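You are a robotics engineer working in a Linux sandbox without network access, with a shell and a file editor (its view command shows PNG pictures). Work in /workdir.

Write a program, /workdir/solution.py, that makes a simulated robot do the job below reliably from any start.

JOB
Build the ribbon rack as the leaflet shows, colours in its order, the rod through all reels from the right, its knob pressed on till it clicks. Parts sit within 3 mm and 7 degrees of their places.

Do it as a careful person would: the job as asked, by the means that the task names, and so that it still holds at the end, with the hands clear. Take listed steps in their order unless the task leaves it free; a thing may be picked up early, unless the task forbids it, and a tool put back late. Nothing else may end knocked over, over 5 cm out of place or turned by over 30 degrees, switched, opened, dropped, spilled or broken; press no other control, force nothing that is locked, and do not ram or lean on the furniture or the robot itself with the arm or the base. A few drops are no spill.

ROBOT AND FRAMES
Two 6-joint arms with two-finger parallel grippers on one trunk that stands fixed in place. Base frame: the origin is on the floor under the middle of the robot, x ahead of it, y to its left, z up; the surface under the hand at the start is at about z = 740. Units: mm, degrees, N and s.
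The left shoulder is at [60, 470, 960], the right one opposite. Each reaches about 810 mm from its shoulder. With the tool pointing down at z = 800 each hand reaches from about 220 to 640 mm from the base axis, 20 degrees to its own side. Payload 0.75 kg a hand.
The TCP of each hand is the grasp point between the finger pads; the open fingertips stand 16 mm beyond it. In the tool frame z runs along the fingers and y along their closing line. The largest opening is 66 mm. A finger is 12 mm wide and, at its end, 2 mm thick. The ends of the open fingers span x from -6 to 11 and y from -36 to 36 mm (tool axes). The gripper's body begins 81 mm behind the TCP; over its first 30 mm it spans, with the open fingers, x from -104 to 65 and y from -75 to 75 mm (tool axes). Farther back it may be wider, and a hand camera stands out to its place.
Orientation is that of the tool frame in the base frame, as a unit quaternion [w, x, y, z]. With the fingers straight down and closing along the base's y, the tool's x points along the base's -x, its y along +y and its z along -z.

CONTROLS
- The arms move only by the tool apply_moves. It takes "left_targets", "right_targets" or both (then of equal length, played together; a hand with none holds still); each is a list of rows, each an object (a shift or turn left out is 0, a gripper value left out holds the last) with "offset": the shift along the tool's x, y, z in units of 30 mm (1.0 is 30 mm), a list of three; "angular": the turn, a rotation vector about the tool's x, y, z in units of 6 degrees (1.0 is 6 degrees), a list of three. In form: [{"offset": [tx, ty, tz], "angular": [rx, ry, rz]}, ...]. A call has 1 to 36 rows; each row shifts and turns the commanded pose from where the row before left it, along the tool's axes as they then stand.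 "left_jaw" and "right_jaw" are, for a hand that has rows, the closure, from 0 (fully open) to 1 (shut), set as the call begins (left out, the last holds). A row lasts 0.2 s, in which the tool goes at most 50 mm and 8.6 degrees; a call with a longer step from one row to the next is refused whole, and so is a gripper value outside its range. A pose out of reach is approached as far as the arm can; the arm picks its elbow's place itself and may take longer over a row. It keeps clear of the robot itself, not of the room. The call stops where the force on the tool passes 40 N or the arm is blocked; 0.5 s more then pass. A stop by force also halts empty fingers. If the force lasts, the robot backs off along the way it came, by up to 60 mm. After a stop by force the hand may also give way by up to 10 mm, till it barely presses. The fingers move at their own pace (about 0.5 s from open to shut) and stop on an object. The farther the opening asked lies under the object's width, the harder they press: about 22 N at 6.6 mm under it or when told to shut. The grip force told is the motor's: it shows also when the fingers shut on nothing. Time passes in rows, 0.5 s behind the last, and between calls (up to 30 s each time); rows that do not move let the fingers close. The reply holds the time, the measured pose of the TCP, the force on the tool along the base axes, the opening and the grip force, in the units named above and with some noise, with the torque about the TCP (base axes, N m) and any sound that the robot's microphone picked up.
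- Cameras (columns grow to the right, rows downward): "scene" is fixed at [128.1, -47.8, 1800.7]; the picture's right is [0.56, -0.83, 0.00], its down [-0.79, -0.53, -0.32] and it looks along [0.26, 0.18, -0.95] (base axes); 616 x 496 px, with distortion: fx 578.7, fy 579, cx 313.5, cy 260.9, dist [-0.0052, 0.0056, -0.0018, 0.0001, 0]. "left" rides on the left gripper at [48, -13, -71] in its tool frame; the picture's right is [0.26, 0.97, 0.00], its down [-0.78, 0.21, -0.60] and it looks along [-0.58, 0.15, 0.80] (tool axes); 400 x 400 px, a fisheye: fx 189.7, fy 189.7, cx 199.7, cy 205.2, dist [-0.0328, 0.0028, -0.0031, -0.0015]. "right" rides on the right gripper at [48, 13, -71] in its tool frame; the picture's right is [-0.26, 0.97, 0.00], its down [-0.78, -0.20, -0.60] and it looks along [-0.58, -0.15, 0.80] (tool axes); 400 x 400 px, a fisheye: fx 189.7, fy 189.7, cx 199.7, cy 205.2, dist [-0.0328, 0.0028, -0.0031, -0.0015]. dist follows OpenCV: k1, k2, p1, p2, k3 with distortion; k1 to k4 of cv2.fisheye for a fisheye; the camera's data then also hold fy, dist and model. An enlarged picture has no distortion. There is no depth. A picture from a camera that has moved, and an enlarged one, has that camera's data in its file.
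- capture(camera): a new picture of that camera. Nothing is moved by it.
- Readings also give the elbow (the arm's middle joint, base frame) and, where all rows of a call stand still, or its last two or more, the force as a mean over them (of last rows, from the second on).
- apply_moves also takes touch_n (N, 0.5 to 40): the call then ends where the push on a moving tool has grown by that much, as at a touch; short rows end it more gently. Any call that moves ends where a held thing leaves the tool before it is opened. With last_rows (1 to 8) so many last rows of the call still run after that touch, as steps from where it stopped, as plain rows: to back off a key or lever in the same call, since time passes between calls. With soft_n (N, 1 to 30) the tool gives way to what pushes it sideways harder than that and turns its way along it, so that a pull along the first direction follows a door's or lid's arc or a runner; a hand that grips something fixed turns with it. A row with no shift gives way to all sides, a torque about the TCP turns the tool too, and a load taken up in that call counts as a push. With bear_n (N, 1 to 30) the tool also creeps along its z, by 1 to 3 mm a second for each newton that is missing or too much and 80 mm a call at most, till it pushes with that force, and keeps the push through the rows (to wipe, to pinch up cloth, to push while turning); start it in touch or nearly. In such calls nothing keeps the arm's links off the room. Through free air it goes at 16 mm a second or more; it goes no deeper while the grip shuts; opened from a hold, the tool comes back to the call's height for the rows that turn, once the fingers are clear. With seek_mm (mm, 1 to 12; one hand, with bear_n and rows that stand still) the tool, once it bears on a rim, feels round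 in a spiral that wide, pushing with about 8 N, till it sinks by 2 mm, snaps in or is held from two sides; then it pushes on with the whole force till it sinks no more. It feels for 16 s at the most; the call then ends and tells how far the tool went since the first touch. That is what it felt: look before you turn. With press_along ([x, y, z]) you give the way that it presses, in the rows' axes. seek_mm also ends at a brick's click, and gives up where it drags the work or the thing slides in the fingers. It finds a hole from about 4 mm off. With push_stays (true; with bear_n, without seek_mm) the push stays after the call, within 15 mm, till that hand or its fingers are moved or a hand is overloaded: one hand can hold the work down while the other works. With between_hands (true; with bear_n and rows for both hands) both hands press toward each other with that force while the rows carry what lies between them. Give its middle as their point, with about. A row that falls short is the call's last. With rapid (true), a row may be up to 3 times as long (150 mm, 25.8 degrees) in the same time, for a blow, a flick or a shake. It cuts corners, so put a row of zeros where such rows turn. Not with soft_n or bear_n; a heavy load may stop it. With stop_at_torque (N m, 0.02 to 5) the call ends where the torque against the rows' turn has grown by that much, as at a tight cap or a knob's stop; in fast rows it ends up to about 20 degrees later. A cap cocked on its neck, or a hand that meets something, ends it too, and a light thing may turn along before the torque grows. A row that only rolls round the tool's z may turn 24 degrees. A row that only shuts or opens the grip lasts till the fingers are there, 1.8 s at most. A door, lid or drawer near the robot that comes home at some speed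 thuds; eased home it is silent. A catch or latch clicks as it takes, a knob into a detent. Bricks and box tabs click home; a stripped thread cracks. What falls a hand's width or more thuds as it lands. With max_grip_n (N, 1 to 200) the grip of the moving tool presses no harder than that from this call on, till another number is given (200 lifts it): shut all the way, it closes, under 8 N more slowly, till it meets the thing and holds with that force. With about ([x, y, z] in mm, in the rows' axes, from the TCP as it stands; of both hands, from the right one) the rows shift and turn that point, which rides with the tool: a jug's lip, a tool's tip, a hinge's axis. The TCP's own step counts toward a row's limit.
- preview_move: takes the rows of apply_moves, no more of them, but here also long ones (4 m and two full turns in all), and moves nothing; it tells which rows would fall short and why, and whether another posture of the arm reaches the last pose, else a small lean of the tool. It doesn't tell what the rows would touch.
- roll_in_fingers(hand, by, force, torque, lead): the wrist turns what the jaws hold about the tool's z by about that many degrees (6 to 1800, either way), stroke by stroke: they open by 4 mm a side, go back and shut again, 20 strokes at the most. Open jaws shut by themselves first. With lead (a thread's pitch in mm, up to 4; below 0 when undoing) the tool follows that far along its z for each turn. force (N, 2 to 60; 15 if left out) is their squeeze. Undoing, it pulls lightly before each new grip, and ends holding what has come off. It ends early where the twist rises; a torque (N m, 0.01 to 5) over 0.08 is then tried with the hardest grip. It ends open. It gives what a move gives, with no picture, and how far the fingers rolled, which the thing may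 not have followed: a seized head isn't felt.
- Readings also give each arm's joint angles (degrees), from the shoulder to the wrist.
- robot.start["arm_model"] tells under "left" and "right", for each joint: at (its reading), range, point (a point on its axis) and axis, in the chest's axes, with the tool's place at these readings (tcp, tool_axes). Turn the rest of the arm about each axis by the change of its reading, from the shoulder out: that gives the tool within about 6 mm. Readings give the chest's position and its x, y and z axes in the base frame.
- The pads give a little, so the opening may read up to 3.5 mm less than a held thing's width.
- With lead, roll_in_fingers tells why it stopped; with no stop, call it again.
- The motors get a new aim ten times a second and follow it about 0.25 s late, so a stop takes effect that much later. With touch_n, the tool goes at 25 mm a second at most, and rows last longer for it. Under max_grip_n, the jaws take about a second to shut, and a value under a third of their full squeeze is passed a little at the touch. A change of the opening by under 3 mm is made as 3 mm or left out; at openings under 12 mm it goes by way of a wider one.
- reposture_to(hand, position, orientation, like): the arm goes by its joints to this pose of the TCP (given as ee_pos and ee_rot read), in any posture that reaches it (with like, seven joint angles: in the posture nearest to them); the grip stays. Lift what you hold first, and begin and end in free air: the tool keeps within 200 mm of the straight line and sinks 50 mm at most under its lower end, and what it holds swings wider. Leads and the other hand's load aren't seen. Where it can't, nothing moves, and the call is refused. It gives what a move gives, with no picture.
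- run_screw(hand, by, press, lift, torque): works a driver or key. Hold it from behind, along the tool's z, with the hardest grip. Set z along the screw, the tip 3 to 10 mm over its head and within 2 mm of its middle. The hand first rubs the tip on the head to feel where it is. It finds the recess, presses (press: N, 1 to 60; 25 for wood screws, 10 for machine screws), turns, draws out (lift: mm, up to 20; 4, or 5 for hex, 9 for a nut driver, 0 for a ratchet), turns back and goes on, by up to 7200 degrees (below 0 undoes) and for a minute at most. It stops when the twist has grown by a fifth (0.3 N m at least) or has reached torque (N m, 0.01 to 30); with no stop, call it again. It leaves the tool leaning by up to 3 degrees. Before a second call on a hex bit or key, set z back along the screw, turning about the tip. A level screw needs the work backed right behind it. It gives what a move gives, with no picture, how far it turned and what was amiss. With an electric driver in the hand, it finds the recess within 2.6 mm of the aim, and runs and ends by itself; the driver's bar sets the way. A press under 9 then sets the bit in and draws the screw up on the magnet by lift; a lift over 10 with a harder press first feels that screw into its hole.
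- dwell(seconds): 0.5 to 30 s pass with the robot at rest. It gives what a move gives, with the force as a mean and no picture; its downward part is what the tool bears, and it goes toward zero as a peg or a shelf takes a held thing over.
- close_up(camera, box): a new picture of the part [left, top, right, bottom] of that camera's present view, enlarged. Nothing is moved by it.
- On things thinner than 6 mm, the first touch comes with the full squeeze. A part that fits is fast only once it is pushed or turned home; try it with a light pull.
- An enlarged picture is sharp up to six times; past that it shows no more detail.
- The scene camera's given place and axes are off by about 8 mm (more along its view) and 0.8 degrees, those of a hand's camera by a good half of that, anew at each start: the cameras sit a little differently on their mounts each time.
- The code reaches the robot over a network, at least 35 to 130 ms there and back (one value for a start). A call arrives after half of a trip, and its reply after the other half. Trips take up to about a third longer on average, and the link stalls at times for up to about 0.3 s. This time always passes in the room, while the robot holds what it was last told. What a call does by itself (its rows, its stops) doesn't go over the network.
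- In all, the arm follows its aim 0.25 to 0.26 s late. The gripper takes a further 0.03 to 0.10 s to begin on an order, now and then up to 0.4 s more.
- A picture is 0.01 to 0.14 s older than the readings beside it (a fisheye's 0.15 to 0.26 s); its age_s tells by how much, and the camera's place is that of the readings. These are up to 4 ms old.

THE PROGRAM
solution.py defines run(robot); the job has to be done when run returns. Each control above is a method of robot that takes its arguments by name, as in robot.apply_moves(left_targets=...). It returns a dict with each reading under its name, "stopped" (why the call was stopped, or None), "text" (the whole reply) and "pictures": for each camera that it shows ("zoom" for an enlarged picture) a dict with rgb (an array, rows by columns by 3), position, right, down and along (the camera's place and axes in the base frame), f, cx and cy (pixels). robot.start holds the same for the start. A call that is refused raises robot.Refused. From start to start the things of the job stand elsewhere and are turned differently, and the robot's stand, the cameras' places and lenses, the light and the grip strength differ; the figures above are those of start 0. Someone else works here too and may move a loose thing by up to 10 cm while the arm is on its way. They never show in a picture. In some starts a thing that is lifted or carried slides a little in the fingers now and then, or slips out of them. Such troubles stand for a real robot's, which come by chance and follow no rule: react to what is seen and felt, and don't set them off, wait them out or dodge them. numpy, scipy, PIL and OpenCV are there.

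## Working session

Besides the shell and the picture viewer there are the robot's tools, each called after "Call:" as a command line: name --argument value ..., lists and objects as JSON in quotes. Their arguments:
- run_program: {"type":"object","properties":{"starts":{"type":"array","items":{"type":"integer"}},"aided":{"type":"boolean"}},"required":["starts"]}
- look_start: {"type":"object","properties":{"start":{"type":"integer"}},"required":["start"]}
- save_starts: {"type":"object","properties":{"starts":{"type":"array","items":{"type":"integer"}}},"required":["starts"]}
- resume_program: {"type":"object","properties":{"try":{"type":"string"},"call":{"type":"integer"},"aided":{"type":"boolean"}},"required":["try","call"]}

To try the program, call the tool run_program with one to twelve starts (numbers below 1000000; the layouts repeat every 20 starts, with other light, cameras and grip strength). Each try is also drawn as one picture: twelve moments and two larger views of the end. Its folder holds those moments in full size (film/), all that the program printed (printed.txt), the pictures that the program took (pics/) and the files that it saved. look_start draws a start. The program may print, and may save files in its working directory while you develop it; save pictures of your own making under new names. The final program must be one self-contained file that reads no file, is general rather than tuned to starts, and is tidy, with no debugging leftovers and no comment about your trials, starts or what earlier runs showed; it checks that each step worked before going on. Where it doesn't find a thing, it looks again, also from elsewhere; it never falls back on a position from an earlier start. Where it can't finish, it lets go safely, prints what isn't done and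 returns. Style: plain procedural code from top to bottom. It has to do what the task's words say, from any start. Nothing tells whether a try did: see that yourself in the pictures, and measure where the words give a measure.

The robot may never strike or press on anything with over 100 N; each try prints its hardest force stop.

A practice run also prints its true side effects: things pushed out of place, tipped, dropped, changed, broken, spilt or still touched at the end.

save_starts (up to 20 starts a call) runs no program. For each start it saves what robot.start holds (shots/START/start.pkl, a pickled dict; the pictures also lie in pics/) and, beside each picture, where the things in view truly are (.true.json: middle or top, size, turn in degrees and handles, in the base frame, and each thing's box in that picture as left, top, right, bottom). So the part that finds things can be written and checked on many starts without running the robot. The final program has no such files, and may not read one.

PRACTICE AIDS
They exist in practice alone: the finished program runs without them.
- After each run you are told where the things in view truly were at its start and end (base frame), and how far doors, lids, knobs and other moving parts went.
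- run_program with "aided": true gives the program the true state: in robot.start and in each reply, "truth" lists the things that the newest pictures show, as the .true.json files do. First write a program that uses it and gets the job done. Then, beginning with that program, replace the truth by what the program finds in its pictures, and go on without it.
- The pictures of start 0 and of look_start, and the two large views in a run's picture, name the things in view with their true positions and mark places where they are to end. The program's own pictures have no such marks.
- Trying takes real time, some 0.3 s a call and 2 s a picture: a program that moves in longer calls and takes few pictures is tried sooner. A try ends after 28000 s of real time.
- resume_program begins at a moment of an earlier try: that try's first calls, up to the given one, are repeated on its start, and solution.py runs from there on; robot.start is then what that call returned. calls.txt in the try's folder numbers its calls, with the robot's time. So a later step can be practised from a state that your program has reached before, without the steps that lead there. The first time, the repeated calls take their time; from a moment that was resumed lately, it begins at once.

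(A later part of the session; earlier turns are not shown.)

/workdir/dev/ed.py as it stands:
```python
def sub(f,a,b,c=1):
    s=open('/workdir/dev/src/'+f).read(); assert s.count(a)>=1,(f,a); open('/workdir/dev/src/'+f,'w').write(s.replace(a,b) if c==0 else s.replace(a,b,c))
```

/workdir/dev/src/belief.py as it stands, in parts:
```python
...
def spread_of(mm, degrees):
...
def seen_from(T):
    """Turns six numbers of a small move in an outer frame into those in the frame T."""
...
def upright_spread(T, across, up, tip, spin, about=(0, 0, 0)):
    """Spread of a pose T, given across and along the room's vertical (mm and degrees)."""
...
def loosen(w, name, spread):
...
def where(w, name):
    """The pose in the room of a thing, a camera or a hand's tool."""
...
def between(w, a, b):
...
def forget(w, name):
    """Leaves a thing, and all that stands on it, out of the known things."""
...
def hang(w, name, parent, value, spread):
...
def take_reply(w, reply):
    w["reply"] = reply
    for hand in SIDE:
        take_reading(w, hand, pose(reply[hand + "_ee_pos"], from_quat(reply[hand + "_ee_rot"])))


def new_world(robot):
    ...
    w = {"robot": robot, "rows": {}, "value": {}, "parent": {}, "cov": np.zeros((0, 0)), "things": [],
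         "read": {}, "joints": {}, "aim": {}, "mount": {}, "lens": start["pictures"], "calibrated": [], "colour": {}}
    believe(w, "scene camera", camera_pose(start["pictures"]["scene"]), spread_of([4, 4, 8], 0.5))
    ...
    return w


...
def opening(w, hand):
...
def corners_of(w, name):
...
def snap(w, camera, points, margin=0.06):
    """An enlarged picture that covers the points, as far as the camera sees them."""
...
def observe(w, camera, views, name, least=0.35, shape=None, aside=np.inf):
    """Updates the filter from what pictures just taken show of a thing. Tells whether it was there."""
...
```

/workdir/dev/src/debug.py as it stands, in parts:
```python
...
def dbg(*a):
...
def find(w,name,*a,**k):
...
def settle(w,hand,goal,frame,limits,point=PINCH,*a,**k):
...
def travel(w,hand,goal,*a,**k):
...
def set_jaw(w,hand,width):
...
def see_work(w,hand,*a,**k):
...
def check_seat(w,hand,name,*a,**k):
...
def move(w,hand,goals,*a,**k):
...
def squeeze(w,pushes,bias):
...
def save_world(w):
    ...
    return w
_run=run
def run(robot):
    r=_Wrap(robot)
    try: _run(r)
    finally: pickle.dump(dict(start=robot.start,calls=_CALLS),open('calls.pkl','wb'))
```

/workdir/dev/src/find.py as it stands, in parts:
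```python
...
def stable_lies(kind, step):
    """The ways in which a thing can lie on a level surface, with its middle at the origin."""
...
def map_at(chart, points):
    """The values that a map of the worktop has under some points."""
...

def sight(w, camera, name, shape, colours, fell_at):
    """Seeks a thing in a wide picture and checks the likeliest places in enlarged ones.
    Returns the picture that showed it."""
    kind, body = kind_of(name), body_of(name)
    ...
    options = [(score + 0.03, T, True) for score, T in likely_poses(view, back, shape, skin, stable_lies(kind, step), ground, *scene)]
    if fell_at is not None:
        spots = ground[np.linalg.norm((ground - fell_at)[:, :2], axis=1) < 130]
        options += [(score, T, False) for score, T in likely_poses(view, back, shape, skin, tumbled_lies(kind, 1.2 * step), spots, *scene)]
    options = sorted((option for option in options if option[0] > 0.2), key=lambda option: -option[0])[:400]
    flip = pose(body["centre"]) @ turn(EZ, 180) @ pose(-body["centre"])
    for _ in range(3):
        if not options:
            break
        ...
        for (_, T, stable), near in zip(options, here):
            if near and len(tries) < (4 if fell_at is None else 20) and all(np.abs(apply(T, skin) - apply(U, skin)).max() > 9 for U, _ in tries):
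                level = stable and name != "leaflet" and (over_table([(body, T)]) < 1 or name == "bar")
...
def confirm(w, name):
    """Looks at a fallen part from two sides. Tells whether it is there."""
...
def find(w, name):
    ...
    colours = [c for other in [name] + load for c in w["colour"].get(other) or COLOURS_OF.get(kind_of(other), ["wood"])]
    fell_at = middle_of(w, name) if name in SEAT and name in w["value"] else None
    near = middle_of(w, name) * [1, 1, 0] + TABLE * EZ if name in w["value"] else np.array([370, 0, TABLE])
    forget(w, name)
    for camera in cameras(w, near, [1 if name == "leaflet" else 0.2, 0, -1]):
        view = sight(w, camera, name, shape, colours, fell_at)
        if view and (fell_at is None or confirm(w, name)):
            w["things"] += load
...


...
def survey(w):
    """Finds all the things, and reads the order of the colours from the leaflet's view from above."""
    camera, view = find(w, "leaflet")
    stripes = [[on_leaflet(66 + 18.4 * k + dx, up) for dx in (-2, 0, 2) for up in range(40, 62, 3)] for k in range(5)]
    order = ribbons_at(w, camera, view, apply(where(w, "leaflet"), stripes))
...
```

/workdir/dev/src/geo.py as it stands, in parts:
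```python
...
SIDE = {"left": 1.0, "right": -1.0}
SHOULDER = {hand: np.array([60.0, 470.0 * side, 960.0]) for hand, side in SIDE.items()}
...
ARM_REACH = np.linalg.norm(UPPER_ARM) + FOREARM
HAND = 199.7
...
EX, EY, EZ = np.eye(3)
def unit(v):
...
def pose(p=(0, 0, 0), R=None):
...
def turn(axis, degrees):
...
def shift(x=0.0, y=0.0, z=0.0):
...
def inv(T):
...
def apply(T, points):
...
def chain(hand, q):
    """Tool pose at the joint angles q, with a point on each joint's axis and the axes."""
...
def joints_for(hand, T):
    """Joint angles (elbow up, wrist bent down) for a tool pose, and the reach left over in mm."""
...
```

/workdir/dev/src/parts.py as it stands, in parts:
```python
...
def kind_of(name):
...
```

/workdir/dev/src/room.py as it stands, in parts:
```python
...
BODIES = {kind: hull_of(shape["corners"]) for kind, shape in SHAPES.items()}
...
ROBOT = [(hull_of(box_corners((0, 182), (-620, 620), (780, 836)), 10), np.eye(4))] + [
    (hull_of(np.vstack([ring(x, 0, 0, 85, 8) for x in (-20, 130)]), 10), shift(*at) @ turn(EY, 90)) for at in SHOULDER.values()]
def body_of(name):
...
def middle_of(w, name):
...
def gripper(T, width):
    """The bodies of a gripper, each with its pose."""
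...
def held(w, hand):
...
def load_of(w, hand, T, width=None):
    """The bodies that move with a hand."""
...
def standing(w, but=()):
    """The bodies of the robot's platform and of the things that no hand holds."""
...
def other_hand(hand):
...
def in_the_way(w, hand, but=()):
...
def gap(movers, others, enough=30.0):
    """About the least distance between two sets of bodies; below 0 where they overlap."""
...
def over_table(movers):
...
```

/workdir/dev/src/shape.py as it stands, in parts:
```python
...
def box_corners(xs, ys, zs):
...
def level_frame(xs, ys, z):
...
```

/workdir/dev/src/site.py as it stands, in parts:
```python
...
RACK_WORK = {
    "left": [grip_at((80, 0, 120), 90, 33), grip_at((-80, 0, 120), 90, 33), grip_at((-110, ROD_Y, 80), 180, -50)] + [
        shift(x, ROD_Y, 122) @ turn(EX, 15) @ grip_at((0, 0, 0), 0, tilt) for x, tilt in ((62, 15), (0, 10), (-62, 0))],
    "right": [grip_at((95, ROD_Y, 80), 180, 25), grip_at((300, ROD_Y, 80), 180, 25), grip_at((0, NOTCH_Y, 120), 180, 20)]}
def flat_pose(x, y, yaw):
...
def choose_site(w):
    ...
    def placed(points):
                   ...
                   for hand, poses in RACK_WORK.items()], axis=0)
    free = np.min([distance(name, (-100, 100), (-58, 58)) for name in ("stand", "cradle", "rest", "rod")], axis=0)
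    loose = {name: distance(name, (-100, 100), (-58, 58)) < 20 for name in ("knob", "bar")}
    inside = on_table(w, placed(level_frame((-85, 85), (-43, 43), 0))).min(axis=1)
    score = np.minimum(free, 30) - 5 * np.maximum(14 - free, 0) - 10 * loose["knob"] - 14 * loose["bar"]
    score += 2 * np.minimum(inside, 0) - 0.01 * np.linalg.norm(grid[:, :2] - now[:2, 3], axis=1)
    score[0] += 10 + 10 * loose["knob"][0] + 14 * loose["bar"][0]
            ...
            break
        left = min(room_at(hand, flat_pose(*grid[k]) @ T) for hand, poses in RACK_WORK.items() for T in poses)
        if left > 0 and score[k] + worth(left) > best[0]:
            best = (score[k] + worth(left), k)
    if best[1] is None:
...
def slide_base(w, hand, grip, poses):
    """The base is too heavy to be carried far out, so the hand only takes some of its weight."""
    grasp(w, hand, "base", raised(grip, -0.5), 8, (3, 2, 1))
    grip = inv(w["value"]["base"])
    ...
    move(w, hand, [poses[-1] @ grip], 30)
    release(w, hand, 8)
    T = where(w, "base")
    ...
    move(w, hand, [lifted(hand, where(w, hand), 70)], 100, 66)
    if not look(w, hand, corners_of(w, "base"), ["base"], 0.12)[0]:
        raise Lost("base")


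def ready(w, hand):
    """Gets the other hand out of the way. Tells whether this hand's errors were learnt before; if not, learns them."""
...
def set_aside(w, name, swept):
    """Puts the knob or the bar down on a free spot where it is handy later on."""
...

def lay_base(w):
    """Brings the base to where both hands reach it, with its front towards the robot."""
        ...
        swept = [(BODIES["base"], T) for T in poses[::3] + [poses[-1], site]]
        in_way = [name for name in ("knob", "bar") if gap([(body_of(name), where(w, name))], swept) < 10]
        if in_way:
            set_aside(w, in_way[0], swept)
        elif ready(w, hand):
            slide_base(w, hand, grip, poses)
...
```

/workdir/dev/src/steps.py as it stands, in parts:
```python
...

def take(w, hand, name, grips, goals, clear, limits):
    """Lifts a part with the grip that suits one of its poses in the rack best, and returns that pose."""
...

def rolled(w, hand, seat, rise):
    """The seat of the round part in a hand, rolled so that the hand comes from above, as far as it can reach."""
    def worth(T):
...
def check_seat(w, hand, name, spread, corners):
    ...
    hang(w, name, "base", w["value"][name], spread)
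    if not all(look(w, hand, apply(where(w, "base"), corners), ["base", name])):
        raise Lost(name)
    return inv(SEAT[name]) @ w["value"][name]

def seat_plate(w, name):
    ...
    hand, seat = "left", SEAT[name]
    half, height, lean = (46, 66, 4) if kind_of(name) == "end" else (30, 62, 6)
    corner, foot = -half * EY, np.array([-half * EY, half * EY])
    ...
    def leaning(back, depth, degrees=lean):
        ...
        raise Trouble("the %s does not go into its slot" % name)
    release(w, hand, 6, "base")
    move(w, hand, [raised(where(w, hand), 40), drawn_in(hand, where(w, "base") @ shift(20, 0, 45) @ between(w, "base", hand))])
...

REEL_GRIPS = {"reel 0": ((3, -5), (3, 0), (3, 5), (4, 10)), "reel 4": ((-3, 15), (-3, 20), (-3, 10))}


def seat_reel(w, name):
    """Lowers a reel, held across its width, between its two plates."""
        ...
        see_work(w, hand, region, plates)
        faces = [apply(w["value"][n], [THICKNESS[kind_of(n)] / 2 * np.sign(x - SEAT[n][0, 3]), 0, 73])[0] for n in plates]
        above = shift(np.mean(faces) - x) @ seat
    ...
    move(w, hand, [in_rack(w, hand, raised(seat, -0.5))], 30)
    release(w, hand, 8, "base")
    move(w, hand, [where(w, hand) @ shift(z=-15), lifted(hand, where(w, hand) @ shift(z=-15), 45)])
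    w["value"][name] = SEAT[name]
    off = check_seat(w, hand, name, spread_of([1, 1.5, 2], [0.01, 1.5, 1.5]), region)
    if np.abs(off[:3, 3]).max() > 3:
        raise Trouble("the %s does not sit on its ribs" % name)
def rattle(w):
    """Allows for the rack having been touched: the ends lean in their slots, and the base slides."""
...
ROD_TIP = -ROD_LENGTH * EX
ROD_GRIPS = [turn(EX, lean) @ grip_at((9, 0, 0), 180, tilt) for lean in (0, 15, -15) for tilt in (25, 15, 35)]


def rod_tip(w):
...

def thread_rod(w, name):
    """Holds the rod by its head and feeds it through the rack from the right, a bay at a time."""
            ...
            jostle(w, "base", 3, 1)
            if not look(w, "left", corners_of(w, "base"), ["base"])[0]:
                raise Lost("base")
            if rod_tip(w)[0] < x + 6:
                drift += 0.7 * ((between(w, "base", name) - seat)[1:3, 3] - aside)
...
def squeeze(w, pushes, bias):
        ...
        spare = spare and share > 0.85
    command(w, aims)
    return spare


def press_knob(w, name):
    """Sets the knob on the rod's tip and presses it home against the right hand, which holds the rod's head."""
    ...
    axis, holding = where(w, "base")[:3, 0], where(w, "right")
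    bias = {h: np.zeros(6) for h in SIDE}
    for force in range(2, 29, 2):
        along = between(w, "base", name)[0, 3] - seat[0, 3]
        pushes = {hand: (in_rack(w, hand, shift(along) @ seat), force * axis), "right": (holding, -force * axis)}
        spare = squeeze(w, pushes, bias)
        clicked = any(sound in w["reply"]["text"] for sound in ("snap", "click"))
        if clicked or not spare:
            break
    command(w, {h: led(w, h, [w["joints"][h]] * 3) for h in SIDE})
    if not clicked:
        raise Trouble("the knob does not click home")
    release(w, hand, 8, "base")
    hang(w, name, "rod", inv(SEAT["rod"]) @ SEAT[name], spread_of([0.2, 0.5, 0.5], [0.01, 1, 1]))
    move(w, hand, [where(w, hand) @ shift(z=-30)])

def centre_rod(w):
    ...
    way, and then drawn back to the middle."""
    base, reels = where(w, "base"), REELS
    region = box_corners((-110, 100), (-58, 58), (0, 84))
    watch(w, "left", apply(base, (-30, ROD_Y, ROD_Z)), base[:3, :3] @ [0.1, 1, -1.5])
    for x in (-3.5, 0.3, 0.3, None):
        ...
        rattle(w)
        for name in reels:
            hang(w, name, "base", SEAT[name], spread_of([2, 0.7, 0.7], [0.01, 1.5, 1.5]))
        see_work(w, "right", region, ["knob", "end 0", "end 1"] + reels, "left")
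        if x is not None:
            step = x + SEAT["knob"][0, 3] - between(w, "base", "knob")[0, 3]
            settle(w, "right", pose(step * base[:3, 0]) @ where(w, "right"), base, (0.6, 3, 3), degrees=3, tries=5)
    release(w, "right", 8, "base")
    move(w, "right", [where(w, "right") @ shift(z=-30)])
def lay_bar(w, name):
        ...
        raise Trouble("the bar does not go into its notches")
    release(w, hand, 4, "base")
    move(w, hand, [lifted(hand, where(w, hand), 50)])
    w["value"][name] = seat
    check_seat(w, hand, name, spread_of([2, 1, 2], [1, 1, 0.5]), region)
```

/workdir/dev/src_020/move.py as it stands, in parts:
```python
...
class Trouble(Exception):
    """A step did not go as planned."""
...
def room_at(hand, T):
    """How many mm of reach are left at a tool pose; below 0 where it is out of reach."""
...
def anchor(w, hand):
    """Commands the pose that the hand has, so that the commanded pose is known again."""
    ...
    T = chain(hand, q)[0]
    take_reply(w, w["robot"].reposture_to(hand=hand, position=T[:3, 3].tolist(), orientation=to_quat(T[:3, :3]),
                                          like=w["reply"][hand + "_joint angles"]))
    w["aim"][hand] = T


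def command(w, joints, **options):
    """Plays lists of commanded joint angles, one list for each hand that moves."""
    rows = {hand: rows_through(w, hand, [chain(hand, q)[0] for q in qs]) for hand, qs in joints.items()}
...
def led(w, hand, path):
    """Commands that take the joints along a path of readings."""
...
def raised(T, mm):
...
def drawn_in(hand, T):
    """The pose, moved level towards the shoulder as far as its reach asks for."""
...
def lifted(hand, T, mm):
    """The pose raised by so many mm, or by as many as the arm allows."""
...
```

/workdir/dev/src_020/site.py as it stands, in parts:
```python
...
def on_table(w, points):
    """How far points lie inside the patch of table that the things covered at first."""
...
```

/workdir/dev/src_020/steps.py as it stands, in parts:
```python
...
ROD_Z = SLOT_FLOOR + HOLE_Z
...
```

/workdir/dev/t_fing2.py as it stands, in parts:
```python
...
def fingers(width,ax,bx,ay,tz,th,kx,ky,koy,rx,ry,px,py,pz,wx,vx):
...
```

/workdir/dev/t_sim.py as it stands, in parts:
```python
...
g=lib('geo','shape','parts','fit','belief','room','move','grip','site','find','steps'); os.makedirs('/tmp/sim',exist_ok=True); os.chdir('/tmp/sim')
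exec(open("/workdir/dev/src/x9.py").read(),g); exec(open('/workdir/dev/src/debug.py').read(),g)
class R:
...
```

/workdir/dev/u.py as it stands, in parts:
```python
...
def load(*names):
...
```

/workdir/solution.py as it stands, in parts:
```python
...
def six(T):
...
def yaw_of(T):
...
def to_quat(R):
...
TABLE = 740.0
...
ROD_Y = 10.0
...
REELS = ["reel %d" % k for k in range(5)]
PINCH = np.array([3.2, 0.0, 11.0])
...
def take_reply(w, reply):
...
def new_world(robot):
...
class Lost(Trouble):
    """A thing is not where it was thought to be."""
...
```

```bash
cd /workdir/dev && cp -r src src_021 && cat > src/grip.py <<'EOF'


# ---------------------------------------------------------------- gripping
# A grip is the tool's pose in the frame of a thing. A span is the thing's thickness between the
# fingers, and how far they open to take it.

SPANS = {"base": (42, 58), "end": (9, 25), "divider": (4, 20), "reel": (55, 66), "rod": (24, 42), "knob": (24, 44),
         "bar": (12, 25)}
EDGEWISE = {"end": (7.5, 14.5), "divider": (60, 66)}
GRIP_SLIP = spread_of([0.8, 0.2, 0.8], [0.6, 2.5, 0.6])
ROLLS = [turn(EX, a) for a in range(0, 360, 10)]
FLIPS = [shift(), turn(EZ, 180)]
SYMMETRY = {"end": [shift()], "divider": FLIPS, "rod": ROLLS, "knob": ROLLS,
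            "reel": [F @ R for F in FLIPS for R in ROLLS], "bar": [F @ R for F in FLIPS for R in ROLLS[::9]]}


def tool_turn(yaw, tilt):
    """The tool pointing down and then tipped towards yaw; the camera is on the side it is tipped away from."""
    return turn(EZ, yaw) @ turn(EY, 180 - tilt)


def grip_at(point, yaw, tilt):
    return shift(*point) @ tool_turn(yaw, tilt) @ shift(*-PINCH)


def span(name, grip):
    kind = kind_of(name)
    return EDGEWISE[kind] if kind in EDGEWISE and abs(grip[0, 1]) < 0.7 else SPANS[kind]


def above(T, mm):
    """A tool pose backed off from what lies between its fingers, as nearly upwards as they allow."""
    up = EZ - T[2, 1] * T[:3, 1]
    return pose(mm * unit(up - (1 - np.linalg.norm(up)) * T[:3, 2])) @ T


def lost(w, name):
    """Notes that a thing has to be looked for, and returns the trouble to raise."""
    forget(w, name)
    w["lost"].append(name)
    return Trouble("the %s is not where it was" % name)


def look(w, hand, points, names, margin=0.08):
    """Takes a picture of some points and tells which of the things named it shows."""
    view = snap(w, hand, points, margin)
    return [observe(w, hand, [view], name) for name in names]


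def expect(w, hand, points, names, margin=0.08):
    """Takes a picture that has to show the last thing named. Else the first that it lacks is lost."""
    seen = look(w, hand, points, names, margin)
    if not seen[-1]:
        raise lost(w, names[seen.index(False)])


def blocking(w, hand, T):
    """The share of the table that an arm hides from the scene camera."""
    joints = np.vstack([chain(hand, joints_for(hand, T)[0])[1][1:4], T[:3, 3]])
    eye = where(w, "scene camera")[:3, 3]
    arm, rays = np.linspace(joints[:-1], joints[1:], 6).reshape(-1, 3) - eye, WORKTOP[::37] - eye
    return np.mean(np.linalg.norm(np.cross(rays[:, None], arm), axis=2).min(axis=1) < 75 * np.linalg.norm(rays, axis=1))


def park(w, hand):
    """Takes a hand out of the way, unless it holds the rod."""
    outer, inner = (shift(x, y * SIDE[hand], 1060) @ tool_turn(yaw * SIDE[hand], 0) for x, y, yaw in ((215, 530, 20), (110, 270, -70)))
    goal = inner if blocking(w, hand, inner) < blocking(w, hand, outer) - 0.12 else outer
    if held(w, hand) != "rod" and np.linalg.norm((where(w, hand) - goal)[:3, 3]) > 60:
        travel(w, hand, goal, None if held(w, hand) else 66)


def viewpoints(w, hand, point, distance=125, also=()):
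    """Free tool poses from which a hand's camera sees a point, the plainest postures first."""
    others = in_the_way(w, hand) + list(also)
    poses = [shift(*point) @ tool_turn(yaw, tilt) @ shift(-15, 0, -distance)
             for yaw in range(-180, 180, 20) for tilt in (-20, 0, 20, 40)]
    poses = [T for T in poses if min(room_at(hand, T), room_at(hand, raised(T, 30))) > 8 and gap(load_of(w, hand, T, 66), others) >= 30]
    return sorted(poses, key=lambda T: np.abs(joints_for(hand, T)[0] - [0, 0, 0, 0, 1.2, 0])[3:].sum())


def watch(w, hand, point, direction, also=(), distances=(135, 170)):
    """Takes a hand's camera to where it sees a point most nearly along a direction."""
    poses = [T for distance in distances for T in viewpoints(w, hand, point, distance, also)]
    if not poses:
        raise Trouble("the %s hand has no place to look from" % hand)
    travel(w, hand, max(poses, key=lambda T: unit(point - apply(T, w["mount"][hand][:3, 3])) @ unit(direction)), 66)


def calibrate(w, hand):
    """Learns a hand's errors from its own fingers and from a large thing seen in several postures."""
    if not look(w, hand, apply(where(w, hand), box_corners((0, 10), (-36, 36), (-15, 16))), [hand])[0]:
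        raise Trouble("the %s camera does not show the fingers" % hand)
    for name in ("base", "stand", "rest", "cradle"):
        poses, used = viewpoints(w, hand, where(w, name)[:3, 3] + 15 * EZ) if name in w["things"] else [], []
        if len(poses) > 5:
            break
    else:
        raise Trouble("the %s hand has nothing to take its bearings from" % hand)
    for _ in range(4):
        wrists = [joints_for(hand, T)[0][3:] * [1.5, 2, 0.7] for T in poses]
        k = int(np.argmax([min((np.linalg.norm(q - u) for u in used), default=0) for q in wrists]))
        travel(w, hand, poses[k], 66, margin=30)
        used.append(wrists[k])
        expect(w, hand, corners_of(w, name), [name], 0.12)
    w["calibrated"].append(hand)


def ready(w, hand):
    """Gets the other hand out of the way. Tells whether this hand's errors were learnt before; if not, learns them."""
    park(w, other_hand(hand))
    if hand in w["calibrated"]:
        return True
    calibrate(w, hand)
    return False


def firm(w, hand, thickness):
    return max(1.0, thickness - 6) < opening(w, hand) < thickness + 4


def check_grip(w, hand):
    name = held(w, hand)
    if name and not firm(w, hand, span(name, inv(w["value"][name]))[0]):
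        hang(w, name, None, where(w, name), spread_of(5, 5))
        lost(w, name)
        raise Trouble("the %s has slipped out of the fingers" % name)


def slip_of(w, name):
    """How a thing may shift between the fingers, in the thing's own frame."""
    A = seen_from(shift(*-PINCH) @ w["value"][name])
    return A @ GRIP_SLIP @ A.T


def see_held(w, camera, view, name):
    """Finds how a thing now sits in the fingers."""
    for size, least in ((0.5, 0.35 if kind_of(name) == "divider" else 0.45), (8, 0.35), (40, 0.4)):
        loosen(w, name, size * slip_of(w, name))
        if observe(w, camera, [view], name, least):
            return
    raise Trouble("the camera does not show the %s in the fingers" % name)


def grasp(w, hand, name, grip, limits=(1.5, 1.2, 1.5), twin=np.eye(4)):
    """Closes a hand on a thing. The twin is the turn, one that leaves the thing looking the same,
    in whose frame the grip is given."""
    thickness, width = span(name, grip)
    names = [w["parent"][name], name] if w["parent"][name] else [name]
    travel(w, hand, above(where(w, name) @ twin @ grip, 45), width)
    expect(w, hand, corners_of(w, name), names, 0.2)
    move(w, hand, [above(where(w, name) @ twin @ grip, mm) for mm in (33, 0)])
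    look(w, hand, corners_of(w, name), names, 0.2)
    settle(w, hand, where(w, name) @ twin @ grip, where(w, hand), limits)
    set_jaw(w, hand, 0)
    if not firm(w, hand, thickness):
        raise lost(w, name)
    hang(w, name, hand, between(w, hand, name) @ twin, spread_of(0.5, 0.5))


def release(w, hand, parent=None):
    name = held(w, hand)
    width = span(name, inv(w["value"][name]))[1]
    hang(w, name, parent, between(w, parent, name), spread_of(1.5, 1.5))
    set_jaw(w, hand, width)


def jostle(w, name, mm=1.0, degrees=0.6):
    """Allows for a thing having slid on the table."""
    loosen(w, name, upright_spread(where(w, name), mm, 0.02, 0.01, degrees))


def carrying(w, hand, T):
    """The tool pose at which the thing in a hand has the pose T."""
    return T @ inv(w["value"][held(w, hand)])


def ease(hand, T, width, others):
    """How well a hand gets to a pose among other things: 23 at best, below 0 where it is cramped."""
    if T[2, 2] > -0.3:
        return -np.inf
    room = min(room_at(hand, T), room_at(hand, above(T, 45)))
    if room < 0:
        return room - 100
    bodies = gripper(T, width)
    return min(room / 2, 8) + 3 * min(gap(bodies, others, 5), over_table(bodies) + 2) - 2 * abs(T[2, 1])


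def easiest(hand, name, T, grip, others):
    """The ease of a grip on a thing at the pose T, and the twin that gives it."""
    width = span(name, grip)[1]
    return max(((ease(hand, T @ S @ grip, width, others), S) for S in SYMMETRY[kind_of(name)]), key=lambda option: option[0])
EOF
cat > src/handle.py <<'EOF'


# ---------------------------------------------------------------- shifting loose parts about

GRIPS = {"end": [grip_at((0, 0, 66), 90, tilt) for tilt in (22, 28, 34, 16, 40)],
         "divider": [grip_at((0, 0, 62), 90, tilt) for tilt in (22, 28, 34, 16, 40)],
         "reel": [grip_at((0, 0, 1), 0, tilt) for tilt in (8, 14, 0, -8)],
         "reel 0": [grip_at((3, 0, 1), 0, tilt) for tilt in (-5, 0, 5, 10)],
         "reel 4": [grip_at((-3, 0, 1), 0, tilt) for tilt in (15, 20, 10)],
         "rod": [grip_at((9, 0, 0), 180, tilt) for tilt in (25, 15, 35)],
         "knob": [turn(EY, -90) @ grip_at((0, 0, 2), 0, tilt) for tilt in (42, 38, 34, 55, 62)],
         "bar": [grip_at((0, 0, 2.5), 0, tilt) for tilt in (15, 25, 5, 35)]}


def fitting_grips(name):
    """The hand that fits a part, and the grips that it can do that with, the best first."""
    return "right" if name in ("rod", "bar") else "left", GRIPS.get(name) or GRIPS[kind_of(name)]


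def any_grips(kind):
    """All the ways to hold a part: plates by the rim, or edgewise with the fingertips level with their far face."""
    if kind in EDGEWISE:
        centre, half = BODIES[kind]["centre"], BODIES[kind]["half"]
        rim = [shift(*centre + (half - 14) * turn(EX, a)[:3, 2]) @ turn(EX, a) @ grip_at((0, 0, 0), yaw, 0)
               for a in range(0, 360, 15) for yaw in (90, -90)]
        y, z = (-42.25, 70.5) if kind == "end" else (0, 42)
        return rim + [grip_at((side * (half[0] - 7.4), y, z), 90 - 90 * side * way, tilt * way)
                      for tilt in (45, 40, 50) for side in (1, -1) for way in (1, -1)]
    point, back = 9 * EX * (kind == "rod"), 2.5 * (kind == "bar")
    return [grip_at(point, yaw, tilt) @ shift(z=-back) for tilt in sorted(np.arange(-180, 180, 7.5), key=lambda t: abs(t - 15)) for yaw in (0, 180)]


def free_places(w, name, others):
    """Poses in which a part can lie on free spots of the table, the roomiest and nearest first."""
    body, middle = body_of(name), middle_of(w, name)
    spots = WORKTOP[np.all(WORKTOP[:, :2] % 20 == 0, axis=1) & (map_at(w["table"], WORKTOP) > 20)]
    reach = ARM_REACH - np.min([np.linalg.norm(spots + HAND * EZ - shoulder, axis=1) for shoulder in SHOULDER.values()], axis=0)
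    room = np.array([gap([(BODIES["knob"], pose(spot))], others, 70) for spot in spots])
    spots, places = spots[np.argsort(0.06 * np.linalg.norm(spots - middle, axis=1) - np.minimum(room, 2 * reach))], []
    for _ in range(14):
        for spot in spots[:1]:
            places += [raised(pose(spot) @ lie, -apply(lie, body["skin"])[:, 2].min()) for lie in stable_lies(kind_of(name), 30)]
            spots = spots[np.linalg.norm(spots - spot, axis=1) > 65]
    return [T for T in places if map_at(w["table"], apply(T, body["skin"])).min() > 0 and gap([(body, T)], others, 15) > 12]


def plan_shift(w, name, others, handy):
    """The first of the fewest moves, each a grip and a place, after which a part lies handy."""
    holder, places, queue = w["parent"][name], free_places(w, name, others), []
    holds = [(hand, grip) for grip in any_grips(kind_of(name)) for hand in SIDE if held(w, hand) in (None, name)]
    if holder in SIDE:
        queue = [(holder, inv(w["value"][name]), None)]
    else:
        around = standing(w, (name,))
        options = [(*easiest(hand, name, where(w, name), grip, around), hand, grip) for hand, grip in holds]
        queue = [(hand, grip, (hand, grip, twin)) for score, twin, hand, grip in sorted(options, key=lambda o: -round(o[0] / 3)) if score > 0]
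    for hand, grip, first in queue:
        width = span(name, grip)[1]
        reached = [ease(hand, T @ grip, width, others) > 12 for T in places]
        for T in (T for T, ok in zip(places, reached) if ok):
            move_on = first if first and len(first) == 4 else (*(first or (hand, grip, None)), T)
            if handy(T):
                return move_on
            usable = [ease(h, T @ g, span(name, g)[1], others) > 12 for h, g in holds]
            queue += [(*hold, move_on) for hold, ok in zip(holds, usable) if ok]
            holds = [hold for hold, ok in zip(holds, usable) if not ok]
        places = [T for T, ok in zip(places, reached) if not ok]
    raise Trouble("no hand can lay the %s where it is handy" % name)


def put_down(w, hand, T):
    name = held(w, hand)
    travel(w, hand, raised(carrying(w, hand, T), 25))
    check_grip(w, hand)
    see_held(w, hand, snap(w, hand, corners_of(w, name), 0.1), name)
    move(w, hand, [raised(carrying(w, hand, T), 7)], 30)
    settle(w, hand, raised(carrying(w, hand, T), 7), shift(), (4, 4, 3), degrees=1)
    move(w, hand, [raised(carrying(w, hand, T), -1.5)], 20)
    release(w, hand)
    hang(w, name, None, T, upright_spread(T, 3, 0.3, 0.1, 2))
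    move(w, hand, [above(where(w, hand), 45)])
    expect(w, hand, corners_of(w, name), [name], 0.15)


def shift_part(w, name, taken=()):
    """Puts a part down elsewhere or another way up, on its way to lying handy for the hand that fits it."""
    fitter, grips = fitting_grips(name)
    others = standing(w, (name,)) + list(taken)
    hand, grip, twin, T = plan_shift(w, name, others, lambda T: any(easiest(fitter, name, T, g, others)[0] > 15 for g in grips))
    if held(w, hand) != name:
        ready(w, hand)
        grasp(w, hand, name, grip, (1.5, 0.8, 0.8), twin)
        move(w, hand, [raised(where(w, hand), 30)], 40)
    put_down(w, hand, T)
EOF
python3 - <<'EOF'
from ed import sub
s=open('src/site.py').read()
a=s.index('def ready(w, hand):'); b=s.index('def lay_base(w):')
s=s[:a]+s[b:]
open('src/site.py','w').write(s)
sub('site.py','for name in ("stand", "cradle", "rest", "rod")]','for name in ("stand", "cradle", "rest", "rod", "leaflet")]')
sub('site.py','inside = on_table(w, placed(level_frame((-85, 85), (-43, 43), 0))).min(axis=1)',
 'inside = map_at(w["table"], placed(level_frame((-100, 100), (-58, 58), 0))).min(axis=1)\n    lever = np.abs((grid[:, :2] - SHOULDER["left"][:2]) * np.hstack([s, -c])).sum(axis=1)')
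sub('site.py','score += 2 * np.minimum(inside, 0) - 0.01','score -= 30 * (inside == 0) + 0.15 * np.maximum(lever - 480, 0) + 0.01')
sub('site.py','''        left = min(room_at(hand, flat_pose(*grid[k]) @ T) for hand, poses in RACK_WORK.items() for T in poses)
        if left > 0 and score[k] + worth(left) > best[0]:
''','''        work = [(hand, flat_pose(*grid[k]) @ T) for hand, poses in RACK_WORK.items() for T in poses]
        left = min(room_at(hand, T) for hand, T in work)
        if left > 0 and score[k] + worth(left) > best[0] and all(gap(gripper(T, 42), ROBOT, 11) > 10 for _, T in work):
''')
sub('site.py','grasp(w, hand, "base", raised(grip, -0.5), 8, (3, 2, 1))','grasp(w, hand, "base", raised(grip, -0.5), (3, 2, 1))')
sub('site.py','release(w, hand, 8)','release(w, hand)')
sub('site.py','''    if not look(w, hand, corners_of(w, "base"), ["base"], 0.12)[0]:
        raise Lost("base")
''','''    expect(w, hand, corners_of(w, "base"), ["base"], 0.12)
''')
sub('site.py','''        in_way = [name for name in ("knob", "bar") if gap([(body_of(name), where(w, name))], swept) < 10]
        if in_way:
            set_aside(w, in_way[0], swept)
''','''        in_way = [name for name in SEAT if w["parent"][name] in SIDE]
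        in_way += [name for name in ("knob", "bar") if gap([(body_of(name), where(w, name))], swept) < 10]
        if in_way:
            shift_part(w, in_way[0], swept)
''')
sub('belief.py','"calibrated": [], "colour": {}}','"calibrated": [], "colour": {},\n         "lost": [], "clicked": False}')
sub('belief.py','''    w["reply"] = reply
''','''    w["reply"] = reply
    w["clicked"] |= any(sound in reply["text"] for sound in ("snap", "click"))
''')
EOF
grep -n "text" ../runs/020_start2/log.txt | head -3; grep -h "TEXT" ../runs/020_start*/log.txt | sed 's/^\[[0-9]*\] //' | cut -c1-200 | sort | uniq -c | sort -rn | head -20; python3 -c "
import pickle; s=pickle.load(open('/workdir/shots/0/start.pkl','rb')); print(s.keys()); print(s.get('text','')[:300])"
```

```text
      3 TEXT ['heard: snap']
dict_keys(['stopped', 'text', 'time', 'left_ee_pos', 'left_ee_rot', 'left_force', 'left_wrist_torque', 'left_grip_width', 'left_grip_force', 'left_joint angles', 'left_elbow', 'right_ee_pos', 'right_ee_rot', 'right_force', 'right_wrist_torque', 'right_grip_width', 'right_grip_force', 'right_joint angles', 'right_elbow', 'chest position', 'chest axes', 'pictures', 'arm_model'])
time: 0.0
left_ee_pos: [385.0, 329.4, 993.1]
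left_ee_rot: [-0.006, 0.001, 1.0, 0.003]
left_force: [-0.2, -0.2, -0.1]
left_wrist_torque: [0.0, -0.01, 0.01]
left_grip_width: 66.0
left_grip_force: 0.1
left_joint angles: [23.4, 0.9, 0.0, 101.9, -0.1, 78.0, 23.3]
left_elbow: [118.9, 443.9, 1259.0]
right_
```

```bash
cd /workdir/dev && for d in ../runs/020_start*; do echo $d $(grep -h "TROUBLE" $d/log.txt | cut -c1-120) $(grep STEP $d/log.txt | tail -1); done
python3 - <<'EOF'
from ed import sub
sub('belief.py','any(sound in reply["text"] for sound in ("snap", "click"))','any(sound in reply["text"].partition("heard:")[2] for sound in ("snap", "click"))')
sub('handle.py','queue = [(holder, inv(w["value"][name]), None)]','queue = [(holder, inv(w["value"][name]), None, None)]')
sub('handle.py','queue = [(hand, grip, (hand, grip, twin)) for score','queue = [(hand, grip, twin, None) for score')
sub('handle.py','for hand, grip, first in queue:','for hand, grip, twin, first in queue:')
sub('handle.py','move_on = first if first and len(first) == 4 else (*(first or (hand, grip, None)), T)','move_on = first or (hand, grip, twin, T)')
sub('handle.py','[(*hold, move_on) for','[(*hold, None, move_on) for')
sub('handle.py','holder, places, queue = w["parent"][name], free_places(w, name, others), []','holder, places = w["parent"][name], free_places(w, name, others)')
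EOF
```

```text
../runs/020_start0 [28] TROUBLE Lost('base')
../runs/020_start1 [145] TROUBLE Trouble('stopped in row 5 (left hand): the held thing left the tool; the commanded pose is now the measure [136] STEP divider 3
../runs/020_start10 [310] TROUBLE Trouble('the camera does not show the rod in the fingers') [308] STEP centre
../runs/020_start13 [15] TROUBLE Lost('knob')
../runs/020_start14 [175] TROUBLE Trouble('the reel red does not sit on its ribs') [157] STEP red
../runs/020_start2 [209] TROUBLE Trouble('the reel blue does not sit on its ribs') [190] STEP blue
../runs/020_start3 [205] TROUBLE Trouble('stopped in row 5 (left hand): the held thing left the tool; the commanded pose is now the measure [196] STEP blue
../runs/020_start4 [18] TROUBLE Lost('base')
../runs/020_start5 [174] TROUBLE Trouble('the reel red does not sit on its ribs') [155] STEP red
../runs/020_start6 [355] TROUBLE Trouble('the camera does not show the rod in the fingers') [353] STEP centre
../runs/020_start7 [15] TROUBLE Lost('knob')
../runs/020_start9 [300] TROUBLE Trouble('the camera does not show the rod in the fingers') [298] STEP centre
```

```bash
cd /workdir/dev && python3 - <<'EOF'
from ed import sub
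f='steps.py'
s=open('src/steps.py').read()
a=s.index('def take(w, hand'); b=s.index('def rolled(')
s=s[:a]+'''def take(w, name, goals, limits=(1.5, 1.2, 1.5)):
    """Lifts a part with the grip that suits it best where it lies and in one of its poses in the rack.
    A part that lies awkwardly is turned first."""
    hand, grips = fitting_grips(name)
    if held(w, hand) == name and min(np.linalg.norm(six(w["value"][name] @ grip) * np.repeat([1, 40], 3)) for grip in grips) < 20:
        return
    for _ in range(4):
        if w["parent"][name] not in SIDE:
            ready(w, hand)
            others, options = standing(w, (name,)), []
            for k, grip in enumerate(grips):
                taking, twin = easiest(hand, name, where(w, name), grip, others)
                placing = max(ease(hand, where(w, "base") @ T @ grip, span(name, grip)[1], others) for T in goals)
                if taking > (-10 if w["parent"][name] else 2):
                    options.append((min(taking, placing) - 0.05 * k, grip, twin))
            if options:
                _, grip, twin = max(options, key=lambda option: option[0])
                anchor(w, hand)
                grasp(w, hand, name, grip, limits, twin)
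                move(w, hand, [raised(where(w, hand), 30)], 40)
                check_grip(w, hand)
                return
        shift_part(w, name)
    raise Trouble("the %s hand cannot get at the %s" % (hand, name))


'''+s[b:]
open('src/steps.py','w').write(s)
sub(f,'''        raise Lost("base")
    if not see_held(w, camera, view, name):
        raise Trouble("the camera does not show the %s in the fingers" % name)
''','''        raise lost(w, "base")
    see_held(w, camera, view, name)
''')
sub(f,'''    if not all(look(w, hand, apply(where(w, "base"), corners), ["base", name])):
        raise Lost(name)
''','''    expect(w, hand, apply(where(w, "base"), corners), ["base", name])
''')
sub(f,'half, height, lean = (46, 66, 4) if kind_of(name) == "end" else (30, 62, 6)','half, lean = (46, 4) if kind_of(name) == "end" else (30, 6)')
sub(f,'''    if held(w, hand) != name:
        take(w, hand, name, [grip_at((0, 0, height), 90, tilt) for tilt in (22, 28, 34, 16, 40)], [leaning(3, 0)], 8, (2, 1, 2))
''','''    take(w, name, [leaning(3, 0)], (2, 1, 2))
''')
sub(f,'release(w, hand, 6, "base")','release(w, hand, "base")')
sub(f,'''REEL_GRIPS = {"reel 0": ((3, -5), (3, 0), (3, 5), (4, 10)), "reel 4": ((-3, 15), (-3, 20), (-3, 10))}


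''','')
sub(f,'''    if held(w, hand) != name:
        ways = REEL_GRIPS.get(name, ((0, 8), (0, 14), (0, 0), (0, -8)))
        grips = [turn(EX, lean) @ grip_at((dx, 0, 1), 0, tilt) for dx, tilt in ways for lean in (0, 10, 20, -10)]
        take(w, hand, name, grips, [seat @ turn(EX, a) for a in (0, 10, -10, 20, -20)], 8, (1.5, 1, 1.5))
''','''    take(w, name, [seat @ turn(EX, a) for a in range(-20, 21, 10)], (1.5, 1, 1.5))
''')
sub(f,'THICKNESS[kind_of(n)] / 2','body_of(n)["half"][0]')
sub(f,'release(w, hand, 8, "base")\n    move(w, hand, [where(w, hand) @ shift(z=-15)','release(w, hand, "base")\n    move(w, hand, [where(w, hand) @ shift(z=-15)')
sub(f,'if np.abs(off[:3, 3]).max() > 3:','if np.any(np.array([abs(off[0, 3]), abs(off[1, 3]), off[2, 3]]) > (4, 3, 3)):')
sub(f,'''ROD_GRIPS = [turn(EX, lean) @ grip_at((9, 0, 0), 180, tilt) for lean in (0, 15, -15) for tilt in (25, 15, 35)]
''','')
sub(f,'''def thread_rod(w, name):''','''def threaded(w):
    """Whether the rod's tip is in the rack or through it."""
    x, y, z = rod_tip(w)
    return -125 < x < 92 and np.hypot(y - ROD_Y, z - ROD_Z) < 14 and between(w, "base", "rod")[0, 0] > 0.9


def hold_rod(w):
    """Takes hold of the head of the rod, which is in the rack."""
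    if held(w, "right") != "rod":
        ready(w, "right")
        grip = GRIPS["rod"][0]
        grasp(w, "right", "rod", grip, twin=easiest("right", "rod", where(w, "rod"), grip, standing(w, ("rod",)))[1])


def pull_rod(w):
    """Draws the rod straight out of the rack."""
    hold_rod(w)
    move(w, "right", [carrying(w, "right", where(w, "rod") @ shift(112 - rod_tip(w)[0]))], 25)
    jostle(w, "base", 6, 2)


def thread_rod(w, name):''')
sub(f,'''    if held(w, hand) != name:
        take(w, hand, name, ROD_GRIPS, [SEAT[name] @ turn(EX, a) for a in (0, 15, -15)], 9, (1.5, 1.5, 1.5))
''','''    if threaded(w):
        pull_rod(w)
    take(w, name, [SEAT[name] @ turn(EX, a) for a in (0, 15, -15)])
''')
sub(f,'''            if not look(w, "left", corners_of(w, "base"), ["base"])[0]:
                raise Lost("base")
''','''            expect(w, "left", corners_of(w, "base"), ["base"])
''')
sub(f,'''    if held(w, hand) != name:
        grips = [turn(EY, -90) @ grip_at((0, 0, 2), yaw, tilt) for tilt in (42, 38, 34) for yaw in range(-180, 180, 15)]
        take(w, hand, name, grips, [SEAT[name] @ turn(EX, a) for a in range(-180, 180, 15)], 10, (1.5, 1.5, 1.5))
''','''    if w["parent"][name] == "rod":
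        return
    take(w, name, [SEAT[name] @ R for R in ROLLS])
    hold_rod(w)
''')
sub(f,'''    bias = {h: np.zeros(6) for h in SIDE}
''','''    bias, w["clicked"] = {h: np.zeros(6) for h in SIDE}, False
''')
sub(f,'''        spare = squeeze(w, pushes, bias)
        clicked = any(sound in w["reply"]["text"] for sound in ("snap", "click"))
        if clicked or not spare:
            break
    command(w, {h: led(w, h, [w["joints"][h]] * 3) for h in SIDE})
    if not clicked:
        raise Trouble("the knob does not click home")
    release(w, hand, 8, "base")
    hang(w, name, "rod", inv(SEAT["rod"]) @ SEAT[name], spread_of([0.2, 0.5, 0.5], [0.01, 1, 1]))
    move(w, hand''','''        if not squeeze(w, pushes, bias) or w["clicked"]:
            break
    if w["clicked"]:
        hang(w, name, "rod", inv(SEAT["rod"]) @ SEAT[name], spread_of([0.2, 0.5, 0.5], [0.01, 1, 1]))
    command(w, {h: led(w, h, [w["joints"][h]] * 3) for h in SIDE})
    if held(w, hand):
        raise Trouble("the knob does not click home")
    set_jaw(w, hand, SPANS[name][1])
    move(w, hand''')
sub(f,'''    command(w, aims)
    return spare''','''    try:
        command(w, aims)
    except Trouble:
        return False
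    return spare''')
sub(f,'''    base, reels = where(w, "base"), REELS
    region = box_corners((-110, 100), (-58, 58), (0, 84))
''','''    hold_rod(w)
    base = where(w, "base")
    region = apply(base, box_corners((-110, 100), (-58, 58), (0, 84)))
''')
sub(f,'for name in reels:','for name in REELS:')
sub(f,'''        see_work(w, "right", region, ["knob", "end 0", "end 1"] + reels, "left")
''','''        loosen(w, "rod", slip_of(w, "rod"))
        if not all(look(w, "left", region, ["base", "knob", "end 0", "end 1"] + REELS)[:2]):
            raise Trouble("the camera does not show the knob on the rack")
''')
sub(f,'release(w, "right", 8, "base")','release(w, "right", "base")')
sub(f,'''    if held(w, hand) != name:
        grips = [grip_at((0, 0, 2.5), yaw, tilt) for tilt in (15, 25, 5, 35) for yaw in (0, 180)]
        take(w, hand, name, grips, [SEAT[name], SEAT[name] @ turn(EZ, 180)], 9, (3, 1.5, 1.5))
    seat = max((SEAT[name], SEAT[name] @ turn(EZ, 180)), key=''','''    seats = [SEAT[name] @ F for F in FLIPS]
    take(w, name, seats, (3, 1.2, 1.5))
    seat = max(seats, key=''')
sub(f,'release(w, hand, 4, "base")','release(w, hand, "base")')
sub(f,'''    check_seat(w, hand, name, spread_of([2, 1, 2], [1, 1, 0.5]), region)
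''','''    off = check_seat(w, hand, name, spread_of([2, 1, 2], [1, 1, 0.5]), region)
    if abs(off[0, 3]) > 2.2 or apply(off, [80 * EX, -80 * EX])[:, 2].max() > 3:
        raise Trouble("the bar does not lie in its place")
''')

f='find.py'
sub(f,'def sight(w, camera, name, shape, colours, fell_at):','def sight(w, camera, name, shape, colours, was):')
sub(f,'''    """Seeks a thing in a wide picture and checks the likeliest places in enlarged ones.
    Returns the picture that showed it."""''','''    """Seeks a thing in a wide picture and checks the likeliest places, and the pose that it last had,
    in enlarged ones. Returns the picture that showed it."""''')
sub(f,'''    if fell_at is not None:
        spots = ground[np.linalg.norm((ground - fell_at)[:, :2], axis=1) < 130]
''','''    fallen = name in SEAT and was is not None
    if fallen:
        spots = ground[np.linalg.norm((ground - apply(was, body["centre"]))[:, :2], axis=1) < 130]
        options += [(0.35, was, False)]
''')
sub(f,'(4 if fell_at is None else 20)','(20 if fallen else 4)')
sub(f,'    for _ in range(3):\n        if not options','    for _ in range(4):\n        if not options')
sub(f,'''    fell_at = middle_of(w, name) if name in SEAT and name in w["value"] else None
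    near = middle_of(w, name) * [1, 1, 0] + TABLE * EZ if name in w["value"] else np.array([370, 0, TABLE])
''','''    was = where(w, name) if name in w["value"] else None
    near = np.array([370, 0, TABLE] if was is None else [*middle_of(w, name)[:2], TABLE])
''')
sub(f,'''        view = sight(w, camera, name, shape, colours, fell_at)
        if view and (fell_at is None or confirm(w, name)):''','''        view = sight(w, camera, name, shape, colours, was)
        if view and (was is None or name not in SEAT or confirm(w, name)):''')
sub(f,'''    camera, view = find(w, "leaflet")
''','''    w["things"] = []
    camera, view = find(w, "leaflet")
''')
sub('move.py','''    take_reply(w, w["robot"].reposture_to(hand=hand, position=T[:3, 3].tolist(), orientation=to_quat(T[:3, :3]),
                                          like=w["reply"][hand + "_joint angles"]))
    w["aim"][hand] = T
''','''    try:
        take_reply(w, w["robot"].reposture_to(hand=hand, position=T[:3, 3].tolist(), orientation=to_quat(T[:3, :3]),
                                              like=w["reply"][hand + "_joint angles"]))
    except w["robot"].Refused:
        T = w["read"][hand]
    w["aim"][hand] = T
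''')
EOF
cat > src/main.py <<'EOF'


# ---------------------------------------------------------------- the job

def look_over(w):
    """Looks at the finished rack, says what is not in its place, and takes both hands away."""
    base = where(w, "base")
    ready(w, "right")
    watch(w, "right", apply(base, (0, 0, 50)), base[:3, :3] @ [0, 0.5, -1], distances=(170, 200))
    rattle(w)
    names = [name for name in SEAT if name != "rod"]
    seen = look(w, "right", apply(base, box_corners((-110, 105), (-58, 58), (0, 84))), ["base"] + names)[1:]
    for name, shown in zip(names, seen):
        off = np.linalg.norm(apply(between(w, "base", name) - SEAT[name], body_of(name)["centre"]))
        if shown and off > 3:
            print("The %s seems to sit %.1f mm from its place." % (name, off))
    park(w, "right")


def back_off(w, hand):
    """Frees a hand from whatever it was doing when a step failed."""
    anchor(w, hand)
    check_grip(w, hand)
    name = held(w, hand)
    if name == "base":
        release(w, hand)
        lost(w, name)
    elif name == "rod" and threaded(w):
        if rod_tip(w)[0] > -88:
            pull_rod(w)
        else:
            release(w, hand, "base")
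    elif name == "knob" and np.linalg.norm((between(w, "base", name) - SEAT[name])[:3, 3]) < 20:
        move(w, hand, [carrying(w, hand, where(w, name) @ shift(-22))], 20)
    if where(w, hand)[2, 3] < TABLE + 140:
        goal = drawn_in(hand, above(where(w, hand), 50))
        move(w, hand, [goal if room_at(hand, goal) > 0 else lifted(hand, where(w, hand), 50)], 40,
             None if held(w, hand) else opening(w, hand) + 10)


def regroup(w):
    """Backs both hands off and finds what is lost. A base that is still empty may be put right again."""
    for hand in SIDE:
        back_off(w, hand)
    while w["lost"]:
        find(w, w["lost"][0])
        w["lost"].pop(0)
    if "table" in w and "base" not in w["parent"].values():
        lay_base(w)


def lay_aside(w, hand):
    if held(w, hand):
        put_down(w, hand, plan_shift(w, held(w, hand), standing(w), lambda T: True)[3])


STEPS = ([("finding the parts", survey), ("laying the base", lay_base)]
         + [("setting in the " + name, seat_plate, name) for name in ("end 1", "end 0", *("divider %d" % k for k in range(4)))]
         + [("setting in the " + name, seat_reel, name) for name in REELS]
         + [("threading the rod", thread_rod, "rod"), ("pressing the knob on", press_knob, "knob"),
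            ("centring the rod", centre_rod), ("laying the bar", lay_bar, "bar"), ("looking the rack over", look_over)])


def run(robot):
    w, steps = new_world(robot), list(STEPS)
    for _ in range(20):
        try:
            regroup(w)
            while steps:
                _, step, *names = steps[0]
                step(w, *names)
                steps.pop(0)
            print("The rack is built.")
            return
        except (Trouble, robot.Refused) as trouble:
            print("Trouble while %s: %s" % (steps[0][0], trouble))
    for hand in SIDE:
        for action in (back_off, lay_aside, park):
            try:
                action(w, hand)
            except (Trouble, robot.Refused) as trouble:
                print("Trouble while letting go:", trouble)
    print("Not done: " + ", ".join(step[0] for step in steps) + ".")
EOF
python3 - <<'EOF'
from ed import sub
f='debug.py'
sub(f,'''_run=run
''','''_print=print
def print(*a,**k):
    if 'file' in k: return _print(*a,**k)
    dbg('PRINT',*a); _print('[%d]'%_N[0],*[str(x)[:130] for x in a])
def _stepwrap(d,f):
    def g(w,*a):
        dbg('STEP',d); w['todo']=d; save_world(w); return f(w,*a)
    return g
STEPS[:]=[(d,_stepwrap(d,globals()[f.__name__]),*a) for d,f,*a in STEPS]
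_regroup=regroup
def regroup(w):
    dbg('REGROUP'); save_world(w); _regroup(w)
_easiest=easiest
def easiest(hand,name,T,grip,others):
    return _easiest(hand,name,T,grip,others)
_grasp=grasp
def grasp(w,hand,name,grip,limits=(1.5,1.2,1.5),twin=np.eye(4)):
    T=where(w,name)@twin@grip
    dbg('GRASP',hand,name,'ease %.1f'%ease(hand,T,span(name,grip)[1],standing(w,(name,))),'z',T[:3,2],'y',T[:3,1]); _grasp(w,hand,name,grip,limits,twin)
_plan_shift=plan_shift
def plan_shift(w,name,*a):
    t=_time.time(); r=_plan_shift(w,name,*a); dbg('SHIFT',name,r[0],'to',r[3][:3,3],'up',r[3][2,:3],'tool z',(r[3]@r[1])[:3,2],'%.1fs'%(_time.time()-t)); return r
_choose_site=choose_site
def choose_site(w):
    r=_choose_site(w); T=where(w,'base'); dbg('SITE',None if r is None else (r[:2,3],yaw_of(r)),'now',T[:2,3],yaw_of(T)); return r
_run=run
''')
sub(f,'''    try: _run(r)
''','''    try: _run(r)
    except Exception:
        import traceback; dbg(traceback.format_exc()); raise
''')
sub(f,"pickle.dump(dict(start=robot.start,calls=_CALLS)","dbg('END'); _print('calls',_N[0]); pickle.dump(dict(start=robot.start,calls=_CALLS)")
EOF
cat > b.sh <<'EOF'
#!/bin/bash
cd /workdir/dev; ./build.sh geo shape parts fit belief room move grip find handle site steps main "$@"
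EOF
chmod +x b.sh; ./b.sh debug; python3 -m pyflakes /workdir/solution.py 2>&1 | head; grep -n "Lost\|THICKNESS\|best_grip" /workdir/solution.py
```

```text
python3.13: No module named pyflakes
```

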